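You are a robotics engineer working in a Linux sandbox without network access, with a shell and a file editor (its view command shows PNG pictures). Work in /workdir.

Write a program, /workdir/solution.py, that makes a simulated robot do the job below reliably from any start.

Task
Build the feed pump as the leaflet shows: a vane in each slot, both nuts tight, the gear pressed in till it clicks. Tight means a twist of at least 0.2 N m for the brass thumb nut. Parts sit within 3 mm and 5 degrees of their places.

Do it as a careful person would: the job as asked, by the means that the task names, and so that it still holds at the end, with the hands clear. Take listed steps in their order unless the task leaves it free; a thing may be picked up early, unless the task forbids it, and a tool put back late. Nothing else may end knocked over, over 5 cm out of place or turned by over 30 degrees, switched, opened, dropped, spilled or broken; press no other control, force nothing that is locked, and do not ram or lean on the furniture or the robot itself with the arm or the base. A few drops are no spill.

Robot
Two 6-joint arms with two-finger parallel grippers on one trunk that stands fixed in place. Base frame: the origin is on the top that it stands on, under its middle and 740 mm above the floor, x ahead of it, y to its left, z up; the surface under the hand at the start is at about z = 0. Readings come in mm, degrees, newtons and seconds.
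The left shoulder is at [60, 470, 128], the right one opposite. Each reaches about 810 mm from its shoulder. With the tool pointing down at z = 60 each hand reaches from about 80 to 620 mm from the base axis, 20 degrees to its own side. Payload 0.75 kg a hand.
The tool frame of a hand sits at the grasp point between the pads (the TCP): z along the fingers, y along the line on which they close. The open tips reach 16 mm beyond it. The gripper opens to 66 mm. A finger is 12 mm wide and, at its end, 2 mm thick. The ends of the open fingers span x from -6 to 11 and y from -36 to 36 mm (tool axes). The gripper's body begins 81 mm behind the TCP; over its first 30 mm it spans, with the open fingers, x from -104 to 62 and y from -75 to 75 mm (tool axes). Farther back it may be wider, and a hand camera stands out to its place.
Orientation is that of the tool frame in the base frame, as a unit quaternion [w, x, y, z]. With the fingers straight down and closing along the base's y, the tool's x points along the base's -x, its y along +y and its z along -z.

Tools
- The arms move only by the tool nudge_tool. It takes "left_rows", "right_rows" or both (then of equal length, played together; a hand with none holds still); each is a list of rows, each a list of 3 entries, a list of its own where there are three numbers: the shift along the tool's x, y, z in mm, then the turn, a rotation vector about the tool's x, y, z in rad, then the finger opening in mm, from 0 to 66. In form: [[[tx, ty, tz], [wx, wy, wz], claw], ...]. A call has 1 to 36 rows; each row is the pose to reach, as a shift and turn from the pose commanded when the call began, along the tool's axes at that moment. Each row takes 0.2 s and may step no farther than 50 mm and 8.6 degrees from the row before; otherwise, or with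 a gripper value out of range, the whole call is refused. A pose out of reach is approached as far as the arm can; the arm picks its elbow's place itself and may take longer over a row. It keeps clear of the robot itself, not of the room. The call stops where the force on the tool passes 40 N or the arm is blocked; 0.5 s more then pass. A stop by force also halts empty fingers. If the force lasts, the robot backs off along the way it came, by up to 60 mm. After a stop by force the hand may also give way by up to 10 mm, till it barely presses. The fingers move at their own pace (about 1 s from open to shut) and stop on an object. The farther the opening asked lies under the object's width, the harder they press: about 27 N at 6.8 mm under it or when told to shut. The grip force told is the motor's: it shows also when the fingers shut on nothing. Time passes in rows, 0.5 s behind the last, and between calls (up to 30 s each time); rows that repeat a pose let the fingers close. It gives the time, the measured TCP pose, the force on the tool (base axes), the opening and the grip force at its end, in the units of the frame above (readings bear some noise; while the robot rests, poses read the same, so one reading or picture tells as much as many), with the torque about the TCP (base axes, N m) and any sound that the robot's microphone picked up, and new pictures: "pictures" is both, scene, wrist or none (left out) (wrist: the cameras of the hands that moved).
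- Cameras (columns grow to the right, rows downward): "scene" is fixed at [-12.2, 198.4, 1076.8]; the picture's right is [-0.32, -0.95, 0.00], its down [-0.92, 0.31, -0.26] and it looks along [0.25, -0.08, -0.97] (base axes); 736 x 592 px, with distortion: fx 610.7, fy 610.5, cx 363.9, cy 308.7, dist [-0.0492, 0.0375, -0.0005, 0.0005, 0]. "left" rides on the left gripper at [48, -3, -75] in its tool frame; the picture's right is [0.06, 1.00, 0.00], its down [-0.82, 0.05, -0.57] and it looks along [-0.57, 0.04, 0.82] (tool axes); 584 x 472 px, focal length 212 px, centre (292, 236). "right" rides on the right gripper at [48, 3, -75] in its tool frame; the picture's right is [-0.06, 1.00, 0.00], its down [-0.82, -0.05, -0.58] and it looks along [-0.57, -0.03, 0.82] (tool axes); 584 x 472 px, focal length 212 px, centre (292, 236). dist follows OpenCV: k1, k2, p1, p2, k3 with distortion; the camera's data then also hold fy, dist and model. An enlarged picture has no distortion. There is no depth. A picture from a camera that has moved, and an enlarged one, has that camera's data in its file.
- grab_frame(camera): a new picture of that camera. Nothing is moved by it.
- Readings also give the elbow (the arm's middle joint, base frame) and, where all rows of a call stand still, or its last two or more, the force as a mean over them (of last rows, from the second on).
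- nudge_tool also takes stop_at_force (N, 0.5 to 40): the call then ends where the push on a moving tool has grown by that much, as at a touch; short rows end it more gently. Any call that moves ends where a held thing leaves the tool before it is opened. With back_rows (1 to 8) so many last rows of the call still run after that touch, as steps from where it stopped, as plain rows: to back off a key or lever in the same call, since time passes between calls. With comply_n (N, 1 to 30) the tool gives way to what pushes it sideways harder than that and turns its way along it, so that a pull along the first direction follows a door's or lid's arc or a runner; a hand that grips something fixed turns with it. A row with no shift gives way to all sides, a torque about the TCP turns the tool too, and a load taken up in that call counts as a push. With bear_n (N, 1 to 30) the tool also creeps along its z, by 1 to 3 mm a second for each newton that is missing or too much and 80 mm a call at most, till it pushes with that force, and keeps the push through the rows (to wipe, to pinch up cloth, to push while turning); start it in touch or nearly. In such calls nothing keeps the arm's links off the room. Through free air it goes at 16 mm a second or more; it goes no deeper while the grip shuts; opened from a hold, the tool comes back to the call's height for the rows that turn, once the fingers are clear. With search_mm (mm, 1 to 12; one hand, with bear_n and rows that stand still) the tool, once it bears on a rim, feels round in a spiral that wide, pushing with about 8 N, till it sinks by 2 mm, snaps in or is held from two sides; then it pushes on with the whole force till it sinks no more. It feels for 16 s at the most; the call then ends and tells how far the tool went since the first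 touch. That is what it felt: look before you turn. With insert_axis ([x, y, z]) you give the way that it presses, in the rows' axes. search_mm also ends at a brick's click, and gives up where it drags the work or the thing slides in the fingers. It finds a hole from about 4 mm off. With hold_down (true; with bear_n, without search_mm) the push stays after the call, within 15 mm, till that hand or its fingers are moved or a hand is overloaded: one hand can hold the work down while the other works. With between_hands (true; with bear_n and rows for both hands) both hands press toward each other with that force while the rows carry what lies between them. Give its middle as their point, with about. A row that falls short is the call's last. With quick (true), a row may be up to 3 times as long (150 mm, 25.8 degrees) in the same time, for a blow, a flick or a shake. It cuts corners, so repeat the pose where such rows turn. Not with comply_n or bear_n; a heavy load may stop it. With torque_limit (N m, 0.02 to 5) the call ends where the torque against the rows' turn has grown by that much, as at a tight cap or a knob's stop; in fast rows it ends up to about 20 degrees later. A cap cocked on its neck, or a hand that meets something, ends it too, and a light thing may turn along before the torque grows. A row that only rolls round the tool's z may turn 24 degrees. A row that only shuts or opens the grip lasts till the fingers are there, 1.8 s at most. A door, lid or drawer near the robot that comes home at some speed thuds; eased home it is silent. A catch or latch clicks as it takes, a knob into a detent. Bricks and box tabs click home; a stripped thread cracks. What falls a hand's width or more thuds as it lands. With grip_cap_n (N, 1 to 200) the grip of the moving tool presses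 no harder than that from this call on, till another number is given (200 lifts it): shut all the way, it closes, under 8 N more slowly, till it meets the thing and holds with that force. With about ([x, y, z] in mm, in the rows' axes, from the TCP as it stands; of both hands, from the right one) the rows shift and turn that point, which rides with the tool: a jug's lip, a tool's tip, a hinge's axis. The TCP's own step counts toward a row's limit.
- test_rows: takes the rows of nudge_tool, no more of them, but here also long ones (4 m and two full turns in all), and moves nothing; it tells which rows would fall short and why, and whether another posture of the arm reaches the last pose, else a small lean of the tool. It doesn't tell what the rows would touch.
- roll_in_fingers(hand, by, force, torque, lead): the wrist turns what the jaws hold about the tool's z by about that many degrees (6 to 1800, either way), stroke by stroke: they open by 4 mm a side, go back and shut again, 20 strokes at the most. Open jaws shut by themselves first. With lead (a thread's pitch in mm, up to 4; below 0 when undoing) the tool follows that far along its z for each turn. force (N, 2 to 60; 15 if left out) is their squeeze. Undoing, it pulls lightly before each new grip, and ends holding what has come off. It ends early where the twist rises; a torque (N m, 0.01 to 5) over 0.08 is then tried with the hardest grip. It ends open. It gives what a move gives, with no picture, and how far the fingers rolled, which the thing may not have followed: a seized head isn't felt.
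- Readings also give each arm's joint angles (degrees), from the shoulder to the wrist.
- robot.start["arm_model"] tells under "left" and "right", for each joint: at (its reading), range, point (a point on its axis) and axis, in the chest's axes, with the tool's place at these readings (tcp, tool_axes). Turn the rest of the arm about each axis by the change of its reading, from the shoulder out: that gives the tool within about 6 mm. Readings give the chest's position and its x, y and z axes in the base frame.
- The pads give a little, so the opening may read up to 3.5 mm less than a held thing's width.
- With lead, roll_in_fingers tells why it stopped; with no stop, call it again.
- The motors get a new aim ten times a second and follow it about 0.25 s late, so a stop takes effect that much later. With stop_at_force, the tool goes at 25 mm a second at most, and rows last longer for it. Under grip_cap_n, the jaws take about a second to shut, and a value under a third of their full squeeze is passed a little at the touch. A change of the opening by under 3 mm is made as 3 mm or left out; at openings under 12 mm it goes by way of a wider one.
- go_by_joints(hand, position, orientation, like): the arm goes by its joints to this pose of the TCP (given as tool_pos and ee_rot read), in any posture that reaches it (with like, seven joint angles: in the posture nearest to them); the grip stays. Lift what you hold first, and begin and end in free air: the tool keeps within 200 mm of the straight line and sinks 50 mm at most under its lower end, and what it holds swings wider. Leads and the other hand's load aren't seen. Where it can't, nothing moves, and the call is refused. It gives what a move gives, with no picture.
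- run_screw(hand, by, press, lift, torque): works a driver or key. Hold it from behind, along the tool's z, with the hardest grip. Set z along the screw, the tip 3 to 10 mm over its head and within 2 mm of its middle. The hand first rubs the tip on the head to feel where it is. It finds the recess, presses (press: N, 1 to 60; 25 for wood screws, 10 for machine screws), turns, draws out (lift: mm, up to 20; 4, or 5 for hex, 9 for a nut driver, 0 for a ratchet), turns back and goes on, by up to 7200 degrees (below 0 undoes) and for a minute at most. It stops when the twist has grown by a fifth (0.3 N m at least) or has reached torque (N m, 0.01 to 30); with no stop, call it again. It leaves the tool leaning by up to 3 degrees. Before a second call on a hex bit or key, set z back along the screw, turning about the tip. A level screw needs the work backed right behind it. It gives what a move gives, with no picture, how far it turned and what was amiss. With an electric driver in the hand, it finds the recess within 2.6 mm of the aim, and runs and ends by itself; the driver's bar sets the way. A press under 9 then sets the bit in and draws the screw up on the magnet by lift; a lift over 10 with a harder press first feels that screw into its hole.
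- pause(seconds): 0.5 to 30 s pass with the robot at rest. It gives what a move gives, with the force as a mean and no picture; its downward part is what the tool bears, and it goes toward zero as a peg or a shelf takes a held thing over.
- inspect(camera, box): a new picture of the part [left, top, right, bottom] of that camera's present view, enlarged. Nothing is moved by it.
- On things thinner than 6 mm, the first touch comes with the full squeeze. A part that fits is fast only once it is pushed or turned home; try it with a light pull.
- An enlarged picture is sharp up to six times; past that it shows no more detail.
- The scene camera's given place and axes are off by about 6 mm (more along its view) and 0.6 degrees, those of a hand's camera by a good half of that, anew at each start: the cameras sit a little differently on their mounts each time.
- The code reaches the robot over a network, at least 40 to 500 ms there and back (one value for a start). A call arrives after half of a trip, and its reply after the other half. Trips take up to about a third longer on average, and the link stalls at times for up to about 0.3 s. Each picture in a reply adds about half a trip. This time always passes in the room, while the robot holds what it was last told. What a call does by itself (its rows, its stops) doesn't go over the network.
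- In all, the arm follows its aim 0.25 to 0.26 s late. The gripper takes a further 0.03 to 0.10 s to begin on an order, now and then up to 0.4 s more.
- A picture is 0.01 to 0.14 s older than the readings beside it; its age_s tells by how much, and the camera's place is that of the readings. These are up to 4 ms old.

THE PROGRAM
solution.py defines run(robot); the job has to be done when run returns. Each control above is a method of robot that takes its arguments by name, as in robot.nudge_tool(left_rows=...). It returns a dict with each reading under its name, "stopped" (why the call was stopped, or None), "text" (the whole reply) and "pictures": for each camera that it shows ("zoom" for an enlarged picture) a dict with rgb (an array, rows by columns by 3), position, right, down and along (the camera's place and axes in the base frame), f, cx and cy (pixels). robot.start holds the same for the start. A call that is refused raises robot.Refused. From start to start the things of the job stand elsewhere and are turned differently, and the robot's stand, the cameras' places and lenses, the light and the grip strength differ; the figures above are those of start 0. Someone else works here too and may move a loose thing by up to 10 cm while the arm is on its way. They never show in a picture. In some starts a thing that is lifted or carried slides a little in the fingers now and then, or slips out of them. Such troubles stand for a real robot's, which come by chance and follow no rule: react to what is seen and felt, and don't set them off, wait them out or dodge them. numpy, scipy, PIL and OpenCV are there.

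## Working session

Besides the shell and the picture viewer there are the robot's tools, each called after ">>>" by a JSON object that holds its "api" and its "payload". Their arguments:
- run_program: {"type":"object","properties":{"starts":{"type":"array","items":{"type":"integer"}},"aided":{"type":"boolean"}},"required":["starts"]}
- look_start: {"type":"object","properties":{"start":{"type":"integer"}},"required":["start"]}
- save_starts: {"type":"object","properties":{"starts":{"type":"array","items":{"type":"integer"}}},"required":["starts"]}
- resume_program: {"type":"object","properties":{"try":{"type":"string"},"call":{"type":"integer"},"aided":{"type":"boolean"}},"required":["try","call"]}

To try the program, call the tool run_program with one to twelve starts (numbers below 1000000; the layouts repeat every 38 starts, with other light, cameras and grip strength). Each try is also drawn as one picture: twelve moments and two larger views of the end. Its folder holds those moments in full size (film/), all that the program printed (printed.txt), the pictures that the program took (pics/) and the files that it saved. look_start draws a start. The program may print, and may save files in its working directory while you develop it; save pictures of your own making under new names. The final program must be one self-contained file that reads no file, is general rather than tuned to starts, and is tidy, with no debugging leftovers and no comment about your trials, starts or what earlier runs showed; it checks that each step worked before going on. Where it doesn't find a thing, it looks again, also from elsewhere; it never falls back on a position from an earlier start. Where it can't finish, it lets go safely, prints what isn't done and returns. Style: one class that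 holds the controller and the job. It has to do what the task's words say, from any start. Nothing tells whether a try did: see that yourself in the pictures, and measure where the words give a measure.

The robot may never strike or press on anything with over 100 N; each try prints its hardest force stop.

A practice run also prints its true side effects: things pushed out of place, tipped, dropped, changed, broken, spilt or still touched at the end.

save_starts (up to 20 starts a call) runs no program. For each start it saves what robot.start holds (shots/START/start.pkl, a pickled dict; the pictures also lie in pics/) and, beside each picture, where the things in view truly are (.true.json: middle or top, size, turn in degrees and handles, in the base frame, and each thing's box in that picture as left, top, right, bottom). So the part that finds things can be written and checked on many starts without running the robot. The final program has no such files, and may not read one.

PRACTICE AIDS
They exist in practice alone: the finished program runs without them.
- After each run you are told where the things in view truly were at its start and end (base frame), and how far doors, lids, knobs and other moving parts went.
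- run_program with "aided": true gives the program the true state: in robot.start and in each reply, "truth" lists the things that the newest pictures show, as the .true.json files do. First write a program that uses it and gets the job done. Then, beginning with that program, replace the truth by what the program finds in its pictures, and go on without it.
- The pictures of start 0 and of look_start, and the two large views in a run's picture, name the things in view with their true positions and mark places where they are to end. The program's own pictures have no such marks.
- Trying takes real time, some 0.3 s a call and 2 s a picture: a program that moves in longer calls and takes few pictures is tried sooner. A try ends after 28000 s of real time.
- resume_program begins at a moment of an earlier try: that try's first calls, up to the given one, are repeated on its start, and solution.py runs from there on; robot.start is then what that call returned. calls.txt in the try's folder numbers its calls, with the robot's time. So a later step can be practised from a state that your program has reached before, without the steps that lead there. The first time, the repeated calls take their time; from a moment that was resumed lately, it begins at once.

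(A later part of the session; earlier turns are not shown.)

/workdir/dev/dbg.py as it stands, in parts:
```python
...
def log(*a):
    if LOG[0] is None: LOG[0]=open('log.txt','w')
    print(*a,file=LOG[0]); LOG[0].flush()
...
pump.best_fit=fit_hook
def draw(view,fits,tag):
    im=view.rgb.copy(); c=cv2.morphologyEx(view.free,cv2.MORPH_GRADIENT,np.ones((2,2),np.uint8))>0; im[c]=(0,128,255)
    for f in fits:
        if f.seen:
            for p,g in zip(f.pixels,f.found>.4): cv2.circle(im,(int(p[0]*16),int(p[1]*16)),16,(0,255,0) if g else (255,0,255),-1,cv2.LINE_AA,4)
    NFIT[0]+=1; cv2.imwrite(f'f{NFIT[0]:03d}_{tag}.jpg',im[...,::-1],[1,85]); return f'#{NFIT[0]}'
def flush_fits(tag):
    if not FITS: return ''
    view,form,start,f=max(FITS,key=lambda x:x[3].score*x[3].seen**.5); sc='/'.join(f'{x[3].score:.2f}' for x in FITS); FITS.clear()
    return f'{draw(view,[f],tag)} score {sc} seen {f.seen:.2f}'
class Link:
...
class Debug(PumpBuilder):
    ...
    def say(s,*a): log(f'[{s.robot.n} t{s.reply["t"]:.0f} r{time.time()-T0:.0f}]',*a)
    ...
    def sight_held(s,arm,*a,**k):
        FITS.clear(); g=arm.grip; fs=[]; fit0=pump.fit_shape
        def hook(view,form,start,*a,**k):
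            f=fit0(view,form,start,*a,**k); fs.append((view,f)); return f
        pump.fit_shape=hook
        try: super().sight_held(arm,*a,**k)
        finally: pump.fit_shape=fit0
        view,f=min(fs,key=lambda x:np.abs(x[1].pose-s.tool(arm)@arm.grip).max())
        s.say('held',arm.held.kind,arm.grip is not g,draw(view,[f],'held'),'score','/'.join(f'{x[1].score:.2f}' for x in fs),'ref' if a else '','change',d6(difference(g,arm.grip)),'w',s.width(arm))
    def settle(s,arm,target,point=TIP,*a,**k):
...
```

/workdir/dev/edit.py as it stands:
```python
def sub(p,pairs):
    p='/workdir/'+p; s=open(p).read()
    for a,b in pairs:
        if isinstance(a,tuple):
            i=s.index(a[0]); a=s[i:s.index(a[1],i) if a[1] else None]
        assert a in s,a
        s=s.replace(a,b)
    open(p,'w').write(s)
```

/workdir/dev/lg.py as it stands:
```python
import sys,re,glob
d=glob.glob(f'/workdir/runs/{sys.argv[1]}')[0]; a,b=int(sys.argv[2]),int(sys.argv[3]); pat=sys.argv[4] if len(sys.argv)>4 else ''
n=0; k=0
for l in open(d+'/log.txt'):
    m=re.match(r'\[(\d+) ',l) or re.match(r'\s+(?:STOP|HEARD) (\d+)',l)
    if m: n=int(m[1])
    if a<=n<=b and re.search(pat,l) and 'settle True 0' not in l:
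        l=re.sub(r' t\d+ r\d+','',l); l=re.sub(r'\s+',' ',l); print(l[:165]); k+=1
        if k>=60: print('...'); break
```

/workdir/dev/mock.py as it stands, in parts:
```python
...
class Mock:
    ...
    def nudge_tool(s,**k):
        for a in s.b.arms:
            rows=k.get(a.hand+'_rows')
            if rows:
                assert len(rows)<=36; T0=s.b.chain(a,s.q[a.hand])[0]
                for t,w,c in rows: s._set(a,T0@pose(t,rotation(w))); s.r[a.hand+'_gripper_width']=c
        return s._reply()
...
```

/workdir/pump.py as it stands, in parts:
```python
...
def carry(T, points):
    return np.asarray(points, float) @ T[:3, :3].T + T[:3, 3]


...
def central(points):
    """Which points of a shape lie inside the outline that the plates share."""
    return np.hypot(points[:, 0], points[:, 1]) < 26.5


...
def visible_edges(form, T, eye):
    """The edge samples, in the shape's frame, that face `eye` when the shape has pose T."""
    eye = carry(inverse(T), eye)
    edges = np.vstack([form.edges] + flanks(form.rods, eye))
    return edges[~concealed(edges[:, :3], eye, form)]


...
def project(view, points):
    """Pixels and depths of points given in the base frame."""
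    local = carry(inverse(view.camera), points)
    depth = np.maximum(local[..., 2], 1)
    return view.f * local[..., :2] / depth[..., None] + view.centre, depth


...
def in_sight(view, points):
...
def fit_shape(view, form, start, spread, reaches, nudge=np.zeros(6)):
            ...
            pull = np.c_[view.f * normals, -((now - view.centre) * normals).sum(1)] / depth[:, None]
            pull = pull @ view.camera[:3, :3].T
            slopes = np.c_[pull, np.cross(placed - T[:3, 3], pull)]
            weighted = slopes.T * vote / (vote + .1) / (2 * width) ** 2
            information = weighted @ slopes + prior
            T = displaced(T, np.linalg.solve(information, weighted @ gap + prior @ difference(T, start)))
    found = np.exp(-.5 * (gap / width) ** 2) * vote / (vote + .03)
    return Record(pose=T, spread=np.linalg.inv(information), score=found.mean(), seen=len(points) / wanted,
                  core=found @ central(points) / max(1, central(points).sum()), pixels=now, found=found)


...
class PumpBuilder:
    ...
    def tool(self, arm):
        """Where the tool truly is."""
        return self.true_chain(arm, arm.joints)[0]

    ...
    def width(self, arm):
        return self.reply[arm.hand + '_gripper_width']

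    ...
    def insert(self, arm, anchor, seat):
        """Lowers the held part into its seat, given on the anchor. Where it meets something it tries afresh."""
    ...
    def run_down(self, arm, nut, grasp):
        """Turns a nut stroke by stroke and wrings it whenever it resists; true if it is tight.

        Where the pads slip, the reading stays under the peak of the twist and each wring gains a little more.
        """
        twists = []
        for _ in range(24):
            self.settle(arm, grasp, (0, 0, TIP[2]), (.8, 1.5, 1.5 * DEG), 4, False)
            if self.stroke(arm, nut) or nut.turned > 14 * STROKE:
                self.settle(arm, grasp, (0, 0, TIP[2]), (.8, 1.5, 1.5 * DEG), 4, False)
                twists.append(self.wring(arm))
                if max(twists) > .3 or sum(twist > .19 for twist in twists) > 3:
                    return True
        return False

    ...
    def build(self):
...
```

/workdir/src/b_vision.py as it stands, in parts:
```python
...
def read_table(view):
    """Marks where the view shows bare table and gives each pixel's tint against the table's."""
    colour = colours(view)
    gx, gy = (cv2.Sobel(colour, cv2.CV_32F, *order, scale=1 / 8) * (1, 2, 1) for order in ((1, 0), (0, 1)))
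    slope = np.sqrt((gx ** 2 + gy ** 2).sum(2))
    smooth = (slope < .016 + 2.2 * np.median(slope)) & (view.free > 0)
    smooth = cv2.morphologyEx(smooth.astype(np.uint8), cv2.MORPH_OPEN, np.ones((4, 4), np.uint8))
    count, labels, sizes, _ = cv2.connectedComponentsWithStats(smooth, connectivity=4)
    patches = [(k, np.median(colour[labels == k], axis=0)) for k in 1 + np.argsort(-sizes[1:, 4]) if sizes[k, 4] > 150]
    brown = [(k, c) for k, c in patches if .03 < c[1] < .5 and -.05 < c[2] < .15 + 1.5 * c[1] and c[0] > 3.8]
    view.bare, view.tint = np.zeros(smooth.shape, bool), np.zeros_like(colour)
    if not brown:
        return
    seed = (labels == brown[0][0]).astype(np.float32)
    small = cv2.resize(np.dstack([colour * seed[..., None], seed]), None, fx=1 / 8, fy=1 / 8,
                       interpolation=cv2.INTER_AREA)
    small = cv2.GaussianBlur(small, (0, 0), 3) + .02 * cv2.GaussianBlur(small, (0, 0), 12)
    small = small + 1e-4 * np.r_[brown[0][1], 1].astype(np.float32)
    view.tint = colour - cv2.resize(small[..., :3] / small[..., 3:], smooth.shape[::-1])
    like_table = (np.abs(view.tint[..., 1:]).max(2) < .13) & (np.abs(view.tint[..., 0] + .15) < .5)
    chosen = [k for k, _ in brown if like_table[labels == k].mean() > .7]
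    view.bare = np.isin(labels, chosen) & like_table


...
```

```bash
cd /workdir && python dev/lg.py 042_start159 150 200 | cut -c1-200; python dev/lg.py 042_start159 505 545 | cut -c1-200
```

```text
[150] sight r liner True #86 score 0.70 seen 0.85 inn [ 0.02 -0.49 -0.24 -0.85 0.56 0.54] at [ -0.1 0.4 37. 179.9] 
[150] sight r block True #87 score 0.55 seen 0.78 inn [-0.15 0.91 -0.13 0.53 0.06 -0.21] at [188.9 46.5 -0. 176.3] 
[152] sight r liner True #88 score 0.66 seen 0.81 inn [-0.21 -0.15 -0.94 1.64 -0.22 -0.01] at [ -0.1 0.5 37. 179.9] 
[152] sight r block True #89 score 0.65 seen 0.75 inn [-0.53 0.45 0.35 0.13 0.27 -0.25] at [188.8 46.2 -0. 176.3] 
[154] sight r rotor True #90 score 0.82 seen 1.00 inn [ 0.37 0.89 -0.26 0.02 -0.12 -0.13] at [ 157.6 -124.4 0. 41.2] 
[156] sight r rotor True #91 score 0.78 seen 1.00 inn [ 0.2 0.31 -0.18 0.13 -0.14 0.05] at [ 157.7 -124.4 -0. 41.3] 
[157] settle True 1 [ 0.27 -1.19 -1.58] -> [-0.36 -0.1 -0.86 0.12 0.08 -0.15] 
[160] lower True 3 19.7 -> [ 0. 0.1 -0.2] [0.1, 0.7, -0.9] 
[161] closed 41.0 
[162] held rotor True #92 score 0.67 ref change [-0.59 0. -0.64 -0.02 -0.54 -0.03] w 41.0 
 STOP 164 nudge_tool stopped in row 6 (right hand): the held thing left the tool; the commanded pose is now the measured one 
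[164] TROUBLE RuntimeError('the rotor slipped out') 
[164] CHECKPOINT 04 
[165] STEP fit_part rotor 
[168] finds r #93 ['rotor~0 0.71 a1.00', 'rotor~0 0.69 a0.80', 'rotor~0 0.52 a0.42', 'rotor~1 0.47 a0.56'] 
[169] ident rotor -> rotor~0 #94 ['rotor 0.13', 'rotor~0 0.56', 'rotor~1 0.14', 'rotor~2 0.17', 'nut 0.21', 'nut~0 0.19', 'nut~1 0.26', 'nut~2 0.12', 'gear 0.17', 'g
[169] enter rotor True new [ 0. -0.04 0.85 0.39 0. 0. ] 
[170] ident rotor -> gear~0 #95 ['rotor 0.25', 'rotor~0 0.21', 'rotor~1 0.21', 'rotor~2 0.12', 'nut 0.20', 'nut~0 0.25', 'nut~1 0.24', 'nut~2 0.15', 'gear 0.16', 'ge
[170] enter gear False old None 
[171] ident rotor -> None #96 ['rotor 0.14', 'rotor~0 0.13', 'rotor~1 0.18', 'rotor~2 0.11', 'nut 0.14', 'nut~0 0.18', 'nut~1 0.26', 'nut~2 0.12', 'gear 0.12', 'gear
[172] ident rotor -> nut~1 #97 ['rotor 0.11', 'rotor~0 0.22', 'rotor~1 0.16', 'rotor~2 0.13', 'nut 0.07', 'nut~0 0.16', 'nut~1 0.52', 'nut~2 0.11', 'gear 0.13', 'gea
[172] enter nut False old None 
[172] PLAN rotor~0 right cost 7.9 pick 2.7 lean -28 open 58 from [ 162. -123. 6.] ('spot', array([126., -80., 0.]), np.float64(1.0)) 3.5s 
[174] sight r rotor~0 True #98 score 0.55 seen 1.00 inn [-0.97 -0.09 -1.27 -0.73 1.47 0.2 ] at [ 144.5 -125.8 0. -170.1] 
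[176] sight r rotor~0 True #99 score 0.57 seen 1.00 inn [-1.05 -0.08 -0.37 0.07 0.94 -0. ] at [ 144.5 -125.7 0. -170.4] 
[180] lower True 4 37.3 -> [ 0.6 -1.7 -0.1] [-0.2, 0.4, 0.7] 
[182] settle True 2 [ 0.6 -1.73 -0.05] -> [ 0.4 0.52 -0.33 0.38 -0.04 0.45] 
[183] closed 41.4 
[184] held rotor True #100 score 0.51 ref change [-0.11 -0.51 -0.28 0.35 0.06 -0.41] w 41.4 
[187] held rotor True #101 score 0.55/0.63/0.37/0.11/0.14/0.14 change [-0. -0.08 0.05 0.11 0.05 -0.11] w 41.4 
[189] lower True 2 25.7 -> [-0.1 0.3 -1.3] [0.1, 0.3, -1.9] 
[192] lower False 3 19.3 -> [-0.1 -2.9 -7.6] [-0.3, 0.7, 5.8] 
[196] CHECKPOINT 05 
[196] STEP fit_part rotor 
[198] finds r #102 ['rotor 0.84 a1.00', 'rotor~0 0.62 a0.81'] 
[199] ident rotor -> rotor #103 ['rotor 0.86', 'rotor~0 0.22', 'rotor~1 0.30', 'rotor~2 0.18', 'nut 0.30', 'nut~0 0.20', 'nut~1 0.23', 'nut~2 0.24', 'gear 0.16', 'ge
[199] enter rotor True new [ 0. 0. -2.21 3.71 -0.04 0.01] 
[200] ident rotor -> None #104 ['rotor 0.21', 'rotor~0 0.24', 'rotor~1 0.20', 'rotor~2 0.12', 'nut 0.19', 'nut~0 0.26', 'nut~1 0.25', 'nut~2 0.19', 'gear 0.14', 'gea
[200] PLAN rotor right cost 2.5 pick 0.1 lean 0 open 57 from [125. -78. -0.] direct 0.3s 
[505] sight r nut True #195 score 0.79 seen 1.00 inn [-0.43 -0.56 -0.32 -0.21 0.01 0. ] at [ 432.3 -262.4 -0. -4.3] 
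[507] sight r nut True #196 score 0.79 seen 1.00 inn [ 0.16 0.39 -0.55 -0.2 0.06 -0. ] at [ 432.4 -262.2 -0. -4.3] 
[509] lower True 2 20.8 -> [-0.3 -0.3 -1.4] [0.1, 0.0, 0.3] 
[513] settle False 4 [-0.34 -0.33 -1.45] -> [-0.64 -0.66 -0.23 0.02 0.02 0.1 ] 
[514] closed 24.8 
[515] held nut True #197 score 0.80 ref change [ 0.09 -0.05 0.11 0.09 0.17 -0.03] w 24.8 
 STOP 516 nudge_tool stopped in row 7 (right hand): the held thing left the tool; the commanded pose is now the measured one 
[516] TROUBLE RuntimeError('the nut slipped out') 
[516] CHECKPOINT 15 
[519] STEP fit_part nut 
[521] finds r #198 ['nut 0.75 a1.00', 'nut~1 0.58 a0.36'] 
[522] ident nut -> nut #199 ['rotor 0.13', 'rotor~0 0.11', 'rotor~1 0.13', 'rotor~2 0.15', 'nut 0.86', 'nut~0 0.26', 'nut~1 0.23', 'nut~2 0.46', 'gear 0.24', 'gear~0
[522] enter nut True new [ 0. 0. 4.12 0.14 -0.25 0. ] 
[523] ident nut -> rotor~1 #200 ['rotor 0.13', 'rotor~0 0.09', 'rotor~1 0.53', 'rotor~2 0.14', 'nut 0.11', 'nut~0 0.11', 'nut~1 0.52', 'nut~2 0.10', 'gear 0.09', 'ge
[523] enter rotor False old None 
[523] PLAN nut right cost 1.7 pick 0.8 lean 10 open 42 from [ 433. -262. 0.] direct 0.5s 
[525] sight r nut True #201 score 0.79 seen 1.00 inn [-0.83 0.36 1.69 -0.17 -0.18 0. ] at [ 432.6 -261.3 0. -5.7] 
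[527] sight r nut True #202 score 0.80 seen 1.00 inn [-1.16 -0.28 0.74 -0.2 -0.13 0. ] at [ 432.1 -261.3 0. -4. ] 
[528] settle True 1 [-1.59 -0.28 -1.19] -> [ 0.9 0.12 0.24 0.18 -0.35 -0.16] 
[530] lower True 2 20.1 -> [-0.9 -0.9 -2. ] [1.7, 1.3, 0.7] 
[532] settle True 2 [-0.87 -0.9 -1.95] -> [ 0.08 -0.55 -0.53 -0.14 0.22 -0.13] 
[533] closed 24.5 
[534] held nut True #203 score 0.77 ref change [ 0.21 -0.02 0.41 -0.09 0.41 0.03] w 24.5 
[537] sight r cover True #204 score 0.78 seen 0.70 inn [ 0.16 -0.77 0.54 -0.78 0.23 -0.16] at [-0.3 -0. 57. -0. ] 
[537] sight r block True #205 score 0.73 seen 0.54 inn [-0.21 0.51 -1.52 -0.27 0.19 0.11] at [189.6 45.9 -0. 176. ] 
[539] held nut True #206 score 0.78/0.78/0.79/0.18/0.22/0.23 change [ 0.04 -0.02 -0.02 0.01 0.09 -0. ] w 24.5 
[540] sight r cover True #207 score 0.79 seen 0.61 inn [-0.51 0.01 0.55 -0.24 0.26 -0.1 ] at [-0.3 0. 57. -0.1] 
[540] sight r block True #208 score 0.60 seen 0.61 inn [-0.29 0.44 0.26 0.04 0.29 -0.03] at [189.5 45.9 -0. 176. ] 
[542] sight r cover True #209 score 0.80 seen 0.60 inn [-0.45 -0.33 0.36 0.06 0.27 0.01] at [-0.3 0.1 57. -0.1] 
[542] sight r block True #210 score 0.82 seen 0.42 inn [-0.81 0.23 -0.2 -0.1 1.35 0.3 ] at [189.6 45.9 -0. 176. ] 
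[544] settle True 2 [ 0.44 0.31 -1.17] -> [ 0.24 -0.18 -0.45 0.32 0.02 0.11] 
```

```bash
cd /workdir && python - <<'E'
import sys; sys.path.insert(0,'dev')
from edit import sub
sub('src/f_job.py',[("sum(twist > .19 for twist in twists) > 3:","sum(twist > .19 for twist in twists) > 4:")])
sub('src/b_vision.py',[("core=found @ central(points) / max(1, central(points).sum()), pixels=now, found=found)","core=found @ central(points) / max(1, central(points).sum()))")])
sub('dev/dbg.py',[('''def draw(view,fits,tag):''','''def draw(view,fits,tag,form=None):'''),
('''            for p,g in zip(f.pixels,f.found>.4): cv2.circle(im,(int(p[0]*16),int(p[1]*16)),16,(0,255,0) if g else (255,0,255),-1,cv2.LINE_AA,4)''',
'''            P=carry(f.pose,visible_edges(form or f.form,f.pose,view.camera[:3,3])[:,:3]); P=P[in_sight(view,P)]
            for p in project(view,P)[0]: cv2.circle(im,(int(p[0]*16),int(p[1]*16)),14,(0,255,0),-1,cv2.LINE_AA,4)'''),
("return f'{draw(view,[f],tag)} score","return f'{draw(view,[f],tag,form)} score"),
("draw(view,[f],'held')","draw(view,[f],'held',arm.held.form)")])
E
bash dev/build.sh; awk 'length>120{print FILENAME": "FNR": "length}' pump.py; python dev/names.py pump dbg; python -m pyflakes pump.py 2>/dev/null | head; cat dev/build.sh
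```

```text
pump UNDEFINED top y
pump UNDEFINED top kind
pump UNDEFINED top form
pump UNDEFINED top slant
pump UNDEFINED top roll
pump UNDEFINED top values
unused local concealed x
unused local surroundings points
unused local gap_to local
unused local edge_maps xx
unused local edge_maps xy
unused local edge_maps yy
unused local read_table count
unused local blobs labels
unused local blobs sizes
unused local proposals allowed
unused local play back
unused local travel via
unused local sight view
unused local scan large
unused local identify spread
unused local free_spots nearest
unused local detour_plan spot
unused local seats handling
unused local seats anchor
unused local seats taken
unused local steps_left fasten
#!/bin/bash
cd /workdir; cat src/[a-z]_*.py > pump.py
```

```bash
cd /workdir && python - <<'E'
import sys; sys.path.insert(0,'dev')
from edit import sub
sub('src/b_vision.py',[("    count, labels, sizes, _ = cv2.connectedComponentsWithStats(smooth, connectivity=4)","    labels, sizes = cv2.connectedComponentsWithStats(smooth, connectivity=4)[1:3]")])
E
bash dev/build.sh
cat > dev/exp_drop.py <<'E'
import sys; sys.path.insert(0,'/workdir/dev')
from dbg import *
class Dropper(Debug):
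    """Practice only: lets carried parts fall, to exercise the recovery."""
    def __init__(s,robot):
        super().__init__(robot)
        s.rng=np.random.default_rng(int(abs(robot.start['left_tool_pos'][0]*1000+robot.start['pictures']['left']['f']*1e4)))
        s.drops=0; s.drop_in=None
    def pick(s,thing,pick):
        s.drop_in=None
        super().pick(thing,pick)
        if s.drops<3 and s.rng.random()<(.15 if thing.kind=='vane' else .33):
            s.drop_in=int(s.rng.integers(4,13)) if s.rng.random()<.8 else int(s.rng.integers(13,45))
    def play(s,arm,aims,**k):
        if arm.held is not None and s.drop_in is not None:
            if s.drop_in<len(aims):
                n,s.drop_in=s.drop_in,None; s.drops+=1
                if n: super().play(arm,aims[:n],**k)
                s.say('DROP',arm.held.kind,(s.tool(arm)@arm.grip)[:3,3].round())
                w=s.width(arm)
                s.robot.nudge_tool(**{arm.hand+'_rows':[[[0,0,0],[0,0,0],min(66,w+5)]]*2})
                return super().play(arm,[arm.aim]*5,**k)
            s.drop_in-=len(aims)
        return super().play(arm,aims,**k)
def run(robot):
    b=Dropper(robot)
    try: b.build()
    except Exception: log(traceback.format_exc()); raise
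    b.say('END')
E
cp dev/exp_drop.py solution.py; python -c "import solution"; cat dev/summ.py
```

```text
import sys,glob,re,os
for d in sorted(sum((glob.glob(f'/workdir/runs/{a}*') for a in sys.argv[1:]),[])):
    p=open(d+'/printed.txt').read().strip().split('\n') if os.path.exists(d+'/printed.txt') else []
    if not os.path.exists(d+'/log.txt'): print(os.path.basename(d),p); continue
    L=open(d+'/log.txt').read().split('\n')
    res=next((l.split('RESULT')[1] for l in L if 'RESULT' in l),'')
    dips=''.join((l.split('DIP ')[1][0] if 'True' in l else l.split('DIP ')[1][0].upper()) for l in L if 'DIP' in l)
    tw=[];
    for l in L:
        if 'STEP tighten' in l: tw.append([0,0,0])
        m=re.search(r'twist (\S+) (\d+) (\S+) w \S+ g (\S+)',l)
        if m and tw:
            if m[1]=='0': tw[-1][1]=max(tw[-1][1],float(m[3])); tw[-1][2]=float(m[4])
            else: tw[-1][0]+=1
    print(os.path.basename(d),res.strip(),'|',dips,tw,'relays',sum('spot' in l for l in L if 'PLAN' in l),'nosight',sum(' False #' in l for l in L),L[-2][:28],p[-1:][0][:90] if p else '')
    for l in L:
        if re.search('TROUBLE|STOP|thud|crack|Error',l): print('     ',re.sub(r'\s+',' ',l)[:150])
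```

>>> {"api": "run_program", "payload": {"starts": [181,182,183,188,193,196,198,199,200,201,204,206]}}

```text
start 181: the program ran to its end; ended at 1313 s after 759 calls; force stops 0; side effects: none; picture: runs/043_start181/film.png
truly, at the start (base frame, mm): feed pump block middle [353.0, 104.0, 41.0], turned -25.0 degrees; bronze wear plate middle [371.0, 278.0, 15.0], turned -121.0 degrees; pump liner middle [381.0, -19.0, 10.0], turned -177.0 degrees; pump rotor middle [161.0, 132.0, 20.0], turned -167.0 degrees; pump vane middle [220.0, -76.0, 10.0], turned 10.0 degrees; pump vane middle [180.0, 71.0, 10.0], turned 102.0 degrees; pump vane middle [178.0, -162.0, 10.0], turned -101.0 degrees; pump vane middle [201.0, 35.0, 10.0], turned -59.0 degrees; pump cover middle [107.0, 229.0, 5.0], turned 4.0 degrees; brass thumb nut middle [163.0, -120.0, 8.0], turned 103.0 degrees; brass thumb nut middle [129.0, -256.0, 8.0], turned -82.0 degrees; drive gear middle [441.0, -168.0, 21.0], turned 63.0 degrees; shaft rack middle [370.0, -150.0, 13.0], turned -90.0 degrees; vane rack middle [290.0, -150.0, 6.0], turned -90.0 degrees; plate rest middle [371.0, 278.0, 6.0], turned -121.0 degrees; leaflet middle [606.0, 137.0, 133.0], turned -103.0 degrees
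truly, at the end (base frame, mm): feed pump block middle [353.0, 105.0, 41.0], turned -26.0 degrees; bronze wear plate middle [353.0, 105.0, 35.0], turned -26.0 degrees; pump liner middle [353.0, 106.0, 47.0], turned 154.0 degrees; pump cover middle [353.0, 105.0, 62.0], turned -26.0 degrees; brass thumb nut middle [320.0, 121.0, 74.0], turned 110.0 degrees; brass thumb nut middle [386.0, 89.0, 74.0], turned -115.0 degrees; drive gear middle [350.0, 106.0, 64.0], turned 100.0 degrees; scrap tray middle [275.0, -565.0, 13.0], turned -90.0 degrees; vane rack middle [290.0, -150.0, 6.0], turned -90.0 degrees; shaft rack middle [370.0, -150.0, 13.0], turned -90.0 degrees; plate rest middle [371.0, 278.0, 6.0], turned -121.0 degrees
Setback: the cover slipped out
Setback: the cover slipped out
Setback: the cover slipped out
The pump is built.

start 182: the program ran to its end; ended at 1301 s after 752 calls; force stops 0; side effects: none; picture: runs/043_start182/film.png
truly, at the start (base frame, mm): feed pump block middle [300.0, 50.0, 41.0], turned -90.0 degrees; bronze wear plate middle [454.0, 262.0, 15.0], turned -103.0 degrees; pump liner middle [286.0, 343.0, 10.0], turned 110.0 degrees; pump rotor middle [121.0, 43.0, 20.0], turned -89.0 degrees; pump vane middle [262.0, 168.0, 10.0], turned -57.0 degrees; pump vane middle [222.0, 85.0, 10.0], turned 169.0 degrees; pump vane middle [122.0, -43.0, 10.0], turned -64.0 degrees; pump vane middle [424.0, 98.0, 10.0], turned -61.0 degrees; pump cover middle [207.0, 197.0, 5.0], turned -88.0 degrees; brass thumb nut middle [160.0, -44.0, 8.0], turned -151.0 degrees; brass thumb nut middle [406.0, -252.0, 8.0], turned -81.0 degrees; drive gear middle [388.0, -19.0, 21.0], turned 2.0 degrees; shaft rack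 middle [370.0, -150.0, 13.0], turned -90.0 degrees; vane rack middle [290.0, -150.0, 6.0], turned -90.0 degrees; plate rest middle [454.0, 262.0, 6.0], turned -103.0 degrees; leaflet middle [594.0, -66.0, 133.0], turned -100.0 degrees
truly, at the end (base frame, mm): feed pump block middle [301.0, 50.0, 41.0], turned -91.0 degrees; bronze wear plate middle [301.0, 51.0, 35.0], turned -91.0 degrees; pump liner middle [301.0, 50.0, 47.0], turned 89.0 degrees; pump vane middle [300.0, 38.0, 47.0], turned -92.0 degrees; pump vane middle [316.0, 53.0, 47.0], turned 178.0 degrees; pump vane middle [301.0, 68.0, 47.0], turned -91.0 degrees; pump cover middle [301.0, 50.0, 62.0], turned -91.0 degrees; brass thumb nut middle [300.0, 13.0, 74.0], turned 119.0 degrees; brass thumb nut middle [301.0, 87.0, 74.0], turned -133.0 degrees; drive gear middle [301.0, 53.0, 64.0], turned 153.0 degrees; scrap tray middle [275.0, -565.0, 13.0], turned -90.0 degrees; vane rack middle [290.0, -150.0, 6.0], turned -90.0 degrees; shaft rack middle [370.0, -150.0, 13.0], turned -90.0 degrees
Setback: the liner is not where it was
Setback: the nut slipped out
Setback: the gear slipped out
Setback: the gear slipped out
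The pump is built.

start 183: the program ran to its end; ended at 1471 s after 885 calls; force stops 0; side effects: none; picture: runs/043_start183/film.png
truly, at the start (base frame, mm): feed pump block middle [168.0, 292.0, 41.0], turned 163.0 degrees; bronze wear plate middle [342.0, 158.0, 15.0], turned -71.0 degrees; pump liner middle [318.0, 61.0, 10.0], turned 0.0 degrees; pump rotor middle [370.0, -288.0, 20.0], turned -60.0 degrees; pump vane middle [422.0, 97.0, 10.0], turned -76.0 degrees; pump vane middle [248.0, -142.0, 10.0], turned 20.0 degrees; pump vane middle [220.0, 13.0, 10.0], turned 149.0 degrees; pump vane middle [194.0, -122.0, 10.0], turned -22.0 degrees; pump cover middle [186.0, 136.0, 5.0], turned -69.0 degrees; brass thumb nut middle [152.0, -291.0, 8.0], turned 122.0 degrees; brass thumb nut middle [301.0, -279.0, 8.0], turned 177.0 degrees; drive gear middle [111.0, 0.0, 21.0], turned -44.0 degrees; shaft rack middle [370.0, -150.0, 13.0], turned -90.0 degrees; vane rack middle [290.0, -150.0, 6.0], turned -90.0 degrees; plate rest middle [342.0, 158.0, 6.0], turned -71.0 degrees; leaflet middle [582.0, 68.0, 133.0], turned -87.0 degrees
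truly, at the end (base frame, mm): feed pump block middle [168.0, 292.0, 41.0], turned 162.0 degrees; bronze wear plate middle [168.0, 292.0, 35.0], turned 162.0 degrees; pump liner middle [167.0, 292.0, 47.0], turned -18.0 degrees; pump vane middle [156.0, 296.0, 47.0], turned 162.0 degrees; pump vane middle [176.0, 306.0, 47.0], turned 72.0 degrees; pump vane middle [185.0, 287.0, 47.0], turned 163.0 degrees; pump cover middle [168.0, 292.0, 62.0], turned 162.0 degrees; brass thumb nut middle [203.0, 281.0, 74.0], turned 107.0 degrees; brass thumb nut middle [133.0, 303.0, 74.0], turned 117.0 degrees; drive gear middle [171.0, 291.0, 64.0], turned -62.0 degrees; scrap tray middle [275.0, -565.0, 13.0], turned -90.0 degrees; vane rack middle [290.0, -150.0, 6.0], turned -90.0 degrees; shaft rack middle [370.0, -150.0, 13.0], turned -90.0 degrees
Setback: the rotor slipped out
Setback: the vane slipped out
Setback: the vane slipped out
Setback: the nut slipped out
The pump is built.

start 188: the program ran to its end; ended at 1521 s after 771 calls; force stops 0; side effects: none; picture: runs/043_start188/film.png
truly, at the start (base frame, mm): feed pump block middle [81.0, 139.0, 41.0], turned 93.0 degrees; bronze wear plate middle [323.0, 367.0, 15.0], turned -129.0 degrees; pump liner middle [310.0, 100.0, 10.0], turned -67.0 degrees; pump rotor middle [486.0, -195.0, 20.0], turned -21.0 degrees; pump vane middle [233.0, 75.0, 10.0], turned -161.0 degrees; pump vane middle [366.0, 262.0, 10.0], turned 157.0 degrees; pump vane middle [210.0, 123.0, 10.0], turned 134.0 degrees; pump vane middle [297.0, -143.0, 10.0], turned -121.0 degrees; pump cover middle [122.0, 335.0, 5.0], turned -6.0 degrees; brass thumb nut middle [202.0, -69.0, 8.0], turned 56.0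 degrees; brass thumb nut middle [217.0, 215.0, 8.0], turned 148.0 degrees; drive gear middle [141.0, 9.0, 21.0], turned -68.0 degrees; shaft rack middle [370.0, -50.0, 13.0], turned -90.0 degrees; vane rack middle [290.0, -50.0, 6.0], turned -90.0 degrees; plate rest middle [323.0, 367.0, 6.0], turned -129.0 degrees; leaflet middle [609.0, 168.0, 133.0], turned -107.0 degrees
truly, at the end (base frame, mm): feed pump block middle [81.0, 139.0, 41.0], turned 93.0 degrees; bronze wear plate middle [81.0, 139.0, 35.0], turned 93.0 degrees; pump liner middle [81.0, 139.0, 47.0], turned -87.0 degrees; pump vane middle [83.0, 121.0, 47.0], turned 93.0 degrees; pump cover middle [81.0, 138.0, 62.0], turned 92.0 degrees; brass thumb nut middle [80.0, 176.0, 74.0], turned -52.0 degrees; brass thumb nut middle [83.0, 102.0, 74.0], turned 32.0 degrees; drive gear middle [82.0, 135.0, 64.0], turned -65.0 degrees; sooty nozzle middle [275.0, -650.0, 121.0], turned -90.0 degrees; scrap tray middle [275.0, -465.0, 13.0], turned -90.0 degrees; plate rest middle [323.0, 367.0, 6.0], turned -129.0 degrees; leaflet middle [569.0, -650.0, 133.0], turned -90.0 degrees; new nozzle middle [275.0, -800.0, 27.0], turned -90.0 degrees
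Setback: the fingers did not get hold of the cover
Setback: the fingers did not get hold of the cover
Setback: the cover slipped out
Setback: the cover slipped out
Setback: the cover slipped out
The pump is built.

start 193: the program ran to its end; ended at 1164 s after 677 calls; force stops 0; side effects: none; picture: runs/043_start193/film.png
truly, at the start (base frame, mm): feed pump block middle [250.0, 150.0, 41.0], turned -90.0 degrees; bronze wear plate middle [290.0, 357.0, 15.0], turned -81.0 degrees; pump liner middle [356.0, 125.0, 10.0], turned 28.0 degrees; pump rotor middle [164.0, 111.0, 20.0], turned -139.0 degrees; pump vane middle [137.0, 49.0, 10.0], turned 5.0 degrees; pump vane middle [110.0, 22.0, 10.0], turned 79.0 degrees; pump vane middle [347.0, 306.0, 10.0], turned 31.0 degrees; pump vane middle [102.0, -124.0, 10.0], turned 134.0 degrees; pump cover middle [163.0, 351.0, 5.0], turned 118.0 degrees; brass thumb nut middle [165.0, 240.0, 8.0], turned -41.0 degrees; brass thumb nut middle [417.0, -98.0, 8.0], turned 34.0 degrees; drive gear middle [70.0, 86.0, 21.0], turned 17.0 degrees; leaflet middle [519.0, -650.0, 133.0], turned -90.0 degrees; scrap tray middle [225.0, -465.0, 13.0], turned -90.0 degrees; plate rest middle [290.0, 357.0, 6.0], turned -81.0 degrees; leaflet middle [560.0, 203.0, 133.0], turned -86.0 degrees
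truly, at the end (base frame, mm): feed pump block middle [250.0, 150.0, 41.0], turned -90.0 degrees; bronze wear plate middle [250.0, 150.0, 35.0], turned -90.0 degrees; pump liner middle [250.0, 151.0, 47.0], turned -90.0 degrees; pump vane middle [250.0, 138.0, 47.0], turned -90.0 degrees; pump cover middle [250.0, 150.0, 62.0], turned -90.0 degrees; brass thumb nut middle [250.0, 187.0, 74.0], turned -133.0 degrees; brass thumb nut middle [250.0, 113.0, 74.0], turned 9.0 degrees; drive gear middle [250.0, 153.0, 64.0], turned 44.0 degrees; sooty nozzle middle [225.0, -650.0, 121.0], turned -90.0 degrees; scrap tray middle [225.0, -465.0, 13.0], turned -90.0 degrees; leaflet middle [519.0, -650.0, 133.0], turned -90.0 degrees; plate rest middle [290.0, 357.0, 6.0], turned -81.0 degrees
Setback: the vane slipped out
Setback: the cover slipped out
The pump is built.

start 196: the program ran to its end; ended at 1713 s after 864 calls; force stops 0; side effects: none; picture: runs/043_start196/film.png
truly, at the start (base frame, mm): feed pump block middle [295.0, 111.0, 41.0], turned 180.0 degrees; bronze wear plate middle [454.0, 214.0, 15.0], turned -99.0 degrees; pump liner middle [79.0, 106.0, 10.0], turned 78.0 degrees; pump rotor middle [268.0, -325.0, 20.0], turned 71.0 degrees; pump vane middle [420.0, 52.0, 10.0], turned -75.0 degrees; pump vane middle [285.0, 23.0, 10.0], turned 19.0 degrees; pump vane middle [47.0, -131.0, 10.0], turned -98.0 degrees; pump vane middle [161.0, -81.0, 10.0], turned 98.0 degrees; pump cover middle [244.0, 243.0, 5.0], turned -93.0 degrees; brass thumb nut middle [326.0, -2.0, 8.0], turned -144.0 degrees; brass thumb nut middle [119.0, -60.0, 8.0], turned 123.0 degrees; drive gear middle [469.0, 104.0, 21.0], turned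 169.0 degrees; shaft rack middle [370.0, -150.0, 13.0], turned -90.0 degrees; plate rest middle [454.0, 214.0, 6.0], turned -99.0 degrees; vane rack middle [290.0, -150.0, 6.0], turned -90.0 degrees; leaflet middle [624.0, 36.0, 133.0], turned -91.0 degrees
truly, at the end (base frame, mm): feed pump block middle [296.0, 111.0, 41.0], turned 179.0 degrees; bronze wear plate middle [296.0, 110.0, 35.0], turned 179.0 degrees; pump liner middle [296.0, 110.0, 47.0], turned -1.0 degrees; pump vane middle [300.0, 125.0, 47.0], turned -91.0 degrees; pump vane middle [299.0, 96.0, 47.0], turned -92.0 degrees; pump cover middle [296.0, 110.0, 62.0], turned 179.0 degrees; brass thumb nut middle [259.0, 111.0, 74.0], turned -81.0 degrees; brass thumb nut middle [333.0, 110.0, 74.0], turned -21.0 degrees; drive gear middle [299.0, 110.0, 64.0], turned -105.0 degrees; scrap tray middle [275.0, -565.0, 13.0], turned -90.0 degrees; vane rack middle [290.0, -150.0, 6.0], turned -90.0 degrees; shaft rack middle [370.0, -150.0, 13.0], turned -90.0 degrees
Setback: the rotor slipped out
Setback: the nut slipped out
Setback: the nut slipped out
Setback: the nut slipped out
Setback: the gear slipped out
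The pump is built.

start 198: the program ran to its end; ended at 3562 s after 1639 calls; force stops 0; side effects: none; picture: runs/043_start198/film.png
truly, at the start (base frame, mm): feed pump block middle [317.0, -42.0, 41.0], turned -91.0 degrees; bronze wear plate middle [425.0, 56.0, 15.0], turned -89.0 degrees; pump liner middle [282.0, 161.0, 10.0], turned 118.0 degrees; pump rotor middle [176.0, 17.0, 20.0], turned 180.0 degrees; pump vane middle [244.0, -42.0, 10.0], turned 143.0 degrees; pump vane middle [141.0, -320.0, 10.0], turned 147.0 degrees; pump vane middle [191.0, -58.0, 10.0], turned -146.0 degrees; pump vane middle [220.0, -193.0, 10.0], turned 18.0 degrees; pump cover middle [122.0, 214.0, 5.0], turned -154.0 degrees; brass thumb nut middle [119.0, 74.0, 8.0], turned -148.0 degrees; brass thumb nut middle [383.0, -152.0, 8.0], turned -89.0 degrees; drive gear middle [320.0, -380.0, 21.0], turned 23.0 degrees; shaft rack middle [370.0, -250.0, 13.0], turned -90.0 degrees; vane rack middle [290.0, -250.0, 6.0], turned -90.0 degrees; plate rest middle [425.0, 56.0, 6.0], turned -89.0 degrees; leaflet middle [614.0, -121.0, 133.0], turned -97.0 degrees
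truly, at the end (base frame, mm): feed pump block middle [317.0, -42.0, 41.0], turned -91.0 degrees; bronze wear plate middle [317.0, -43.0, 35.0], turned -91.0 degrees; pump liner middle [317.0, -42.0, 47.0], turned -91.0 degrees; pump vane middle [317.0, -54.0, 47.0], turned 89.0 degrees; pump cover middle [317.0, -42.0, 62.0], turned -91.0 degrees; brass thumb nut middle [319.0, -17.0, 80.0], turned 26.0 degrees; brass thumb nut middle [316.0, -79.0, 74.0], turned -104.0 degrees; drive gear middle [320.0, -380.0, 21.0], turned 23.0 degrees; vane rack middle [290.0, -250.0, 6.0], turned -90.0 degrees; shaft rack middle [370.0, -250.0, 13.0], turned -90.0 degrees; scrap tray middle [275.0, -665.0, 13.0], turned -90.0 degrees
Setback: the vane is not where it was
Setback: the nut slipped out
Setback: the nut slipped out
Setback: the nut slipped out
Setback: the nut is not where it was
Setback: the nut is not where it was
Setback: the nut is not where it was
Setback: the nut is not where it was
Setback: the nut is not where it was
Setback: the nut is not where it was
Setback: the nut is not where it was
Setback: the nut is not where it was
Giving up, as it went wrong too often. Not done: fit a nut, fit a gear

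start 199: the program ran to its end; ended at 11183 s after 6753 calls; force stops 0; side effects: none; picture: runs/043_start199/film.png
truly, at the start (base frame, mm): feed pump block middle [258.0, 495.0, 41.0], turned 38.0 degrees; bronze wear plate middle [411.0, 447.0, 15.0], turned -64.0 degrees; pump liner middle [62.0, 280.0, 10.0], turned 79.0 degrees; pump rotor middle [416.0, -63.0, 20.0], turned 26.0 degrees; pump vane middle [310.0, 222.0, 10.0], turned -90.0 degrees; pump vane middle [225.0, -87.0, 10.0], turned -120.0 degrees; pump vane middle [407.0, 203.0, 10.0], turned -54.0 degrees; pump vane middle [198.0, 144.0, 10.0], turned -9.0 degrees; pump cover middle [216.0, 289.0, 5.0], turned 51.0 degrees; brass thumb nut middle [66.0, 77.0, 8.0], turned 138.0 degrees; brass thumb nut middle [390.0, 353.0, 8.0], turned -38.0 degrees; drive gear middle [459.0, 61.0, 21.0], turned -56.0 degrees; sooty nozzle middle [275.0, -550.0, 121.0], turned -90.0 degrees; leaflet middle [569.0, -550.0, 133.0], turned -90.0 degrees; scrap tray middle [275.0, -365.0, 13.0], turned -90.0 degrees; new nozzle middle [275.0, -700.0, 27.0], turned -90.0 degrees
truly, at the end (base frame, mm): feed pump block middle [257.0, 495.0, 41.0], turned 38.0 degrees; bronze wear plate middle [257.0, 495.0, 35.0], turned 37.0 degrees; pump liner middle [258.0, 495.0, 47.0], turned -142.0 degrees; pump rotor middle [255.0, 493.0, 37.0], turned 36.0 degrees; pump vane middle [243.0, 484.0, 47.0], turned 36.0 degrees; pump vane middle [267.0, 502.0, 47.0], turned 38.0 degrees; pump vane middle [265.0, 480.0, 47.0], turned -54.0 degrees; pump cover middle [258.0, 495.0, 62.0], turned 38.0 degrees; brass thumb nut middle [227.0, 472.0, 75.0], turned 43.0 degrees; brass thumb nut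 middle [287.0, 517.0, 74.0], turned -52.0 degrees; drive gear middle [459.0, 61.0, 21.0], turned -56.0 degrees; sooty nozzle middle [275.0, -550.0, 121.0], turned -90.0 degrees; scrap tray middle [275.0, -365.0, 13.0], turned -90.0 degrees; leaflet middle [569.0, -550.0, 133.0], turned -90.0 degrees; plate rest middle [411.0, 447.0, 6.0], turned -64.0 degrees; new nozzle middle [275.0, -700.0, 27.0], turned -90.0 degrees
Setback: the liner slipped out
Setback: the vane slipped out
Setback: the nut slipped out
Setback: the nut slipped out
Giving up, as it went wrong too often. Not done: fasten the nut, fit a gear

start 200: the program ran to its end; ended at 1576 s after 745 calls; force stops 0; side effects: none; picture: runs/043_start200/film.png
truly, at the start (base frame, mm): feed pump block middle [287.0, -30.0, 41.0], turned 106.0 degrees; bronze wear plate middle [402.0, 172.0, 15.0], turned -91.0 degrees; pump liner middle [295.0, 170.0, 10.0], turned -67.0 degrees; pump rotor middle [126.0, -33.0, 20.0], turned 148.0 degrees; pump vane middle [422.0, -230.0, 10.0], turned 6.0 degrees; pump vane middle [399.0, -57.0, 10.0], turned 156.0 degrees; pump vane middle [206.0, -134.0, 10.0], turned 146.0 degrees; pump vane middle [164.0, -270.0, 10.0], turned -82.0 degrees; pump cover middle [67.0, 182.0, 5.0], turned -26.0 degrees; brass thumb nut middle [203.0, 115.0, 8.0], turned -18.0 degrees; brass thumb nut middle [281.0, -415.0, 8.0], turned -19.0 degrees; drive gear middle [417.0, 52.0, 21.0], turned 69.0 degrees; shaft rack middle [370.0, -250.0, 13.0], turned -90.0 degrees; vane rack middle [290.0, -250.0, 6.0], turned -90.0 degrees; plate rest middle [402.0, 172.0, 6.0], turned -91.0 degrees; leaflet middle [603.0, -48.0, 133.0], turned -103.0 degrees
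truly, at the end (base frame, mm): feed pump block middle [288.0, -29.0, 41.0], turned 105.0 degrees; bronze wear plate middle [288.0, -29.0, 35.0], turned 105.0 degrees; pump liner middle [288.0, -29.0, 47.0], turned -75.0 degrees; pump vane middle [274.0, -36.0, 47.0], turned -163.0 degrees; pump vane middle [304.0, -28.0, 47.0], turned -164.0 degrees; pump cover middle [287.0, -29.0, 62.0], turned 105.0 degrees; brass thumb nut middle [278.0, 7.0, 74.0], turned 123.0 degrees; brass thumb nut middle [297.0, -65.0, 74.0], turned 35.0 degrees; drive gear middle [288.0, -32.0, 64.0], turned 33.0 degrees; vane rack middle [290.0, -250.0, 6.0], turned -90.0 degrees; shaft rack middle [370.0, -250.0, 13.0], turned -90.0 degrees; scrap tray middle [275.0, -665.0, 13.0], turned -90.0 degrees
Setback: the liner slipped out
Setback: the rotor slipped out
Setback: the vane slipped out
Setback: the nut is not where it was
The pump is built.

start 201: the program ran to its end; ended at 3099 s after 1752 calls; force stops 0; side effects: none; picture: runs/043_start201/film.png
truly, at the start (base frame, mm): feed pump block middle [319.0, 36.0, 41.0], turned -81.0 degrees; bronze wear plate middle [304.0, 255.0, 15.0], turned -109.0 degrees; pump liner middle [152.0, 22.0, 10.0], turned -68.0 degrees; pump rotor middle [467.0, -203.0, 20.0], turned 20.0 degrees; pump vane middle [167.0, -131.0, 10.0], turned 105.0 degrees; pump vane middle [437.0, -70.0, 10.0], turned 52.0 degrees; pump vane middle [392.0, -27.0, 10.0], turned 53.0 degrees; pump vane middle [226.0, -216.0, 10.0], turned 37.0 degrees; pump cover middle [117.0, 238.0, 5.0], turned 109.0 degrees; brass thumb nut middle [202.0, 141.0, 8.0], turned 111.0 degrees; brass thumb nut middle [57.0, -86.0, 8.0],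 turned -130.0 degrees; drive gear middle [388.0, -327.0, 21.0], turned -177.0 degrees; shaft rack middle [370.0, -150.0, 13.0], turned -90.0 degrees; vane rack middle [290.0, -150.0, 6.0], turned -90.0 degrees; plate rest middle [304.0, 255.0, 6.0], turned -109.0 degrees; leaflet middle [594.0, 58.0, 133.0], turned -92.0 degrees
truly, at the end (base frame, mm): feed pump block middle [319.0, 36.0, 41.0], turned -81.0 degrees; bronze wear plate middle [319.0, 36.0, 35.0], turned -81.0 degrees; pump liner middle [319.0, 37.0, 47.0], turned -81.0 degrees; pump rotor middle [318.0, 39.0, 37.0], turned 7.0 degrees; pump vane middle [316.0, 55.0, 47.0], turned 97.0 degrees; pump vane middle [333.0, 41.0, 47.0], turned -171.0 degrees; pump cover middle [319.0, 36.0, 62.0], turned -81.0 degrees; brass thumb nut middle [313.0, 73.0, 74.0], turned 23.0 degrees; brass thumb nut middle [298.0, 0.0, 75.0], turned -148.0 degrees; drive gear middle [388.0, -327.0, 21.0], turned -177.0 degrees; scrap tray middle [275.0, -565.0, 13.0], turned -90.0 degrees; sooty nozzle middle [275.0, -750.0, 121.0], turned -90.0 degrees; vane rack middle [290.0, -150.0, 6.0], turned -90.0 degrees; shaft rack middle [370.0, -150.0, 13.0], turned -90.0 degrees; leaflet middle [569.0, -750.0, 133.0], turned -90.0 degrees
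Setback: the cover slipped out
Setback: the cover slipped out
Setback: the nut slipped out
Setback: the nut is not where it was
Setback: the nut is not where it was
Setback: the nut is not where it was
Setback: the nut is not where it was
Setback: the nut is not where it was
Setback: the nut is not where it was
Setback: the nut is not where it was
Setback: the nut is not where it was
Setback: the nut is not where it was
Setback: the nut is not where it was
Setback: the nut is not where it was
Giving up, as it went wrong too often. Not done: fit a nut, fit a gear

start 204: the program ran to its end; ended at 1520 s after 742 calls; force stops 0; side effects: none; picture: runs/043_start204/film.png
truly, at the start (base frame, mm): feed pump block middle [257.0, 171.0, 41.0], turned -20.0 degrees; bronze wear plate middle [414.0, 324.0, 15.0], turned -85.0 degrees; pump liner middle [86.0, 303.0, 10.0], turned 55.0 degrees; pump rotor middle [397.0, 163.0, 20.0], turned 24.0 degrees; pump vane middle [236.0, -184.0, 10.0], turned 139.0 degrees; pump vane middle [319.0, 259.0, 10.0], turned 53.0 degrees; pump vane middle [180.0, 73.0, 10.0], turned 148.0 degrees; pump vane middle [371.0, 49.0, 10.0], turned 108.0 degrees; pump cover middle [241.0, 334.0, 5.0], turned 38.0 degrees; brass thumb nut middle [194.0, -112.0, 8.0], turned -154.0 degrees; brass thumb nut middle [125.0, 168.0, 8.0], turned -68.0 degrees; drive gear middle [221.0, 21.0, 21.0], turned 17.0 degrees; scrap tray middle [275.0, -465.0, 13.0], turned -90.0 degrees; plate rest middle [414.0, 324.0, 6.0], turned -85.0 degrees; leaflet middle [569.0, -650.0, 133.0], turned -90.0 degrees; leaflet middle [615.0, 125.0, 133.0], turned -74.0 degrees
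truly, at the end (base frame, mm): feed pump block middle [257.0, 171.0, 41.0], turned -20.0 degrees; bronze wear plate middle [257.0, 171.0, 35.0], turned -20.0 degrees; pump liner middle [257.0, 172.0, 47.0], turned 160.0 degrees; pump rotor middle [255.0, 173.0, 37.0], turned -19.0 degrees; pump vane middle [249.0, 158.0, 47.0], turned 70.0 degrees; pump vane middle [270.0, 167.0, 47.0], turned 159.0 degrees; pump cover middle [257.0, 171.0, 62.0], turned -20.0 degrees; brass thumb nut middle [223.0, 184.0, 74.0], turned -149.0 degrees; brass thumb nut middle [292.0, 159.0, 74.0], turned -119.0 degrees; drive gear middle [255.0, 173.0, 64.0], turned 25.0 degrees; sooty nozzle middle [275.0, -650.0, 121.0], turned -90.0 degrees; scrap tray middle [275.0, -465.0, 13.0], turned -90.0 degrees; leaflet middle [569.0, -650.0, 133.0], turned -90.0 degrees; plate rest middle [414.0, 324.0, 6.0], turned -85.0 degrees; new nozzle middle [275.0, -800.0, 27.0], turned -90.0 degrees
Setback: the vane slipped out
Setback: the vane slipped out
Setback: the nut slipped out
The pump is built.

start 206: the program ran to its end; ended at 433 s after 258 calls; force stops 0; side effects: none; picture: runs/043_start206/film.png
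truly, at the start (base frame, mm): feed pump block middle [267.0, 207.0, 41.0], turned -104.0 degrees; bronze wear plate middle [386.0, 427.0, 15.0], turned -95.0 degrees; pump liner middle [419.0, 153.0, 10.0], turned 123.0 degrees; pump rotor middle [55.0, 108.0, 20.0], turned 100.0 degrees; pump vane middle [178.0, 255.0, 10.0], turned 18.0 degrees; pump vane middle [191.0, 228.0, 10.0], turned 85.0 degrees; pump vane middle [398.0, 316.0, 10.0], turned -129.0 degrees; pump vane middle [426.0, 4.0, 10.0], turned 55.0 degrees; pump cover middle [268.0, 420.0, 5.0], turned 96.0 degrees; brass thumb nut middle [238.0, -147.0, 8.0], turned 157.0 degrees; brass thumb nut middle [498.0, -46.0, 8.0], turned -44.0 degrees; drive gear middle [184.0, 20.0, 21.0], turned 142.0 degrees; vane rack middle [290.0, 0.0, 6.0], turned -90.0 degrees; shaft rack middle [370.0, 0.0, 13.0], turned -90.0 degrees; plate rest middle [386.0, 427.0, 6.0], turned -95.0 degrees; leaflet middle [599.0, 258.0, 133.0], turned -91.0 degrees
truly, at the end (base frame, mm): feed pump block middle [267.0, 207.0, 41.0], turned -104.0 degrees; bronze wear plate middle [289.0, 295.0, 22.0], turned -140.0 degrees; pump liner middle [419.0, 153.0, 10.0], turned 123.0 degrees; pump rotor middle [55.0, 108.0, 20.0], turned 100.0 degrees; pump vane middle [178.0, 255.0, 10.0], turned 18.0 degrees; pump vane middle [191.0, 228.0, 10.0], turned 85.0 degrees; pump vane middle [398.0, 316.0, 10.0], turned -129.0 degrees; pump vane middle [426.0, 4.0, 10.0], turned 55.0 degrees; pump cover middle [268.0, 420.0, 5.0], turned 96.0 degrees; brass thumb nut middle [238.0, -147.0, 8.0], turned 157.0 degrees; brass thumb nut middle [498.0, -46.0, 8.0], turned -44.0 degrees; drive gear middle [184.0, 20.0, 21.0], turned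 142.0 degrees; sooty nozzle middle [275.0, -600.0, 121.0], turned -90.0 degrees; scrap tray middle [275.0, -415.0, 13.0], turned -90.0 degrees; plate rest middle [386.0, 426.0, 6.0], turned -95.0 degrees; leaflet middle [569.0, -600.0, 133.0], turned -90.0 degrees
Setback: the plate slipped out
Giving up, as the plate is nowhere to be seen. Not done: fit a plate, fit a liner, fit a rotor, fit a vane, fit a vane, fit a vane, fit a vane, fit a cover, fit a nut, fit a nut, fit a gear
```

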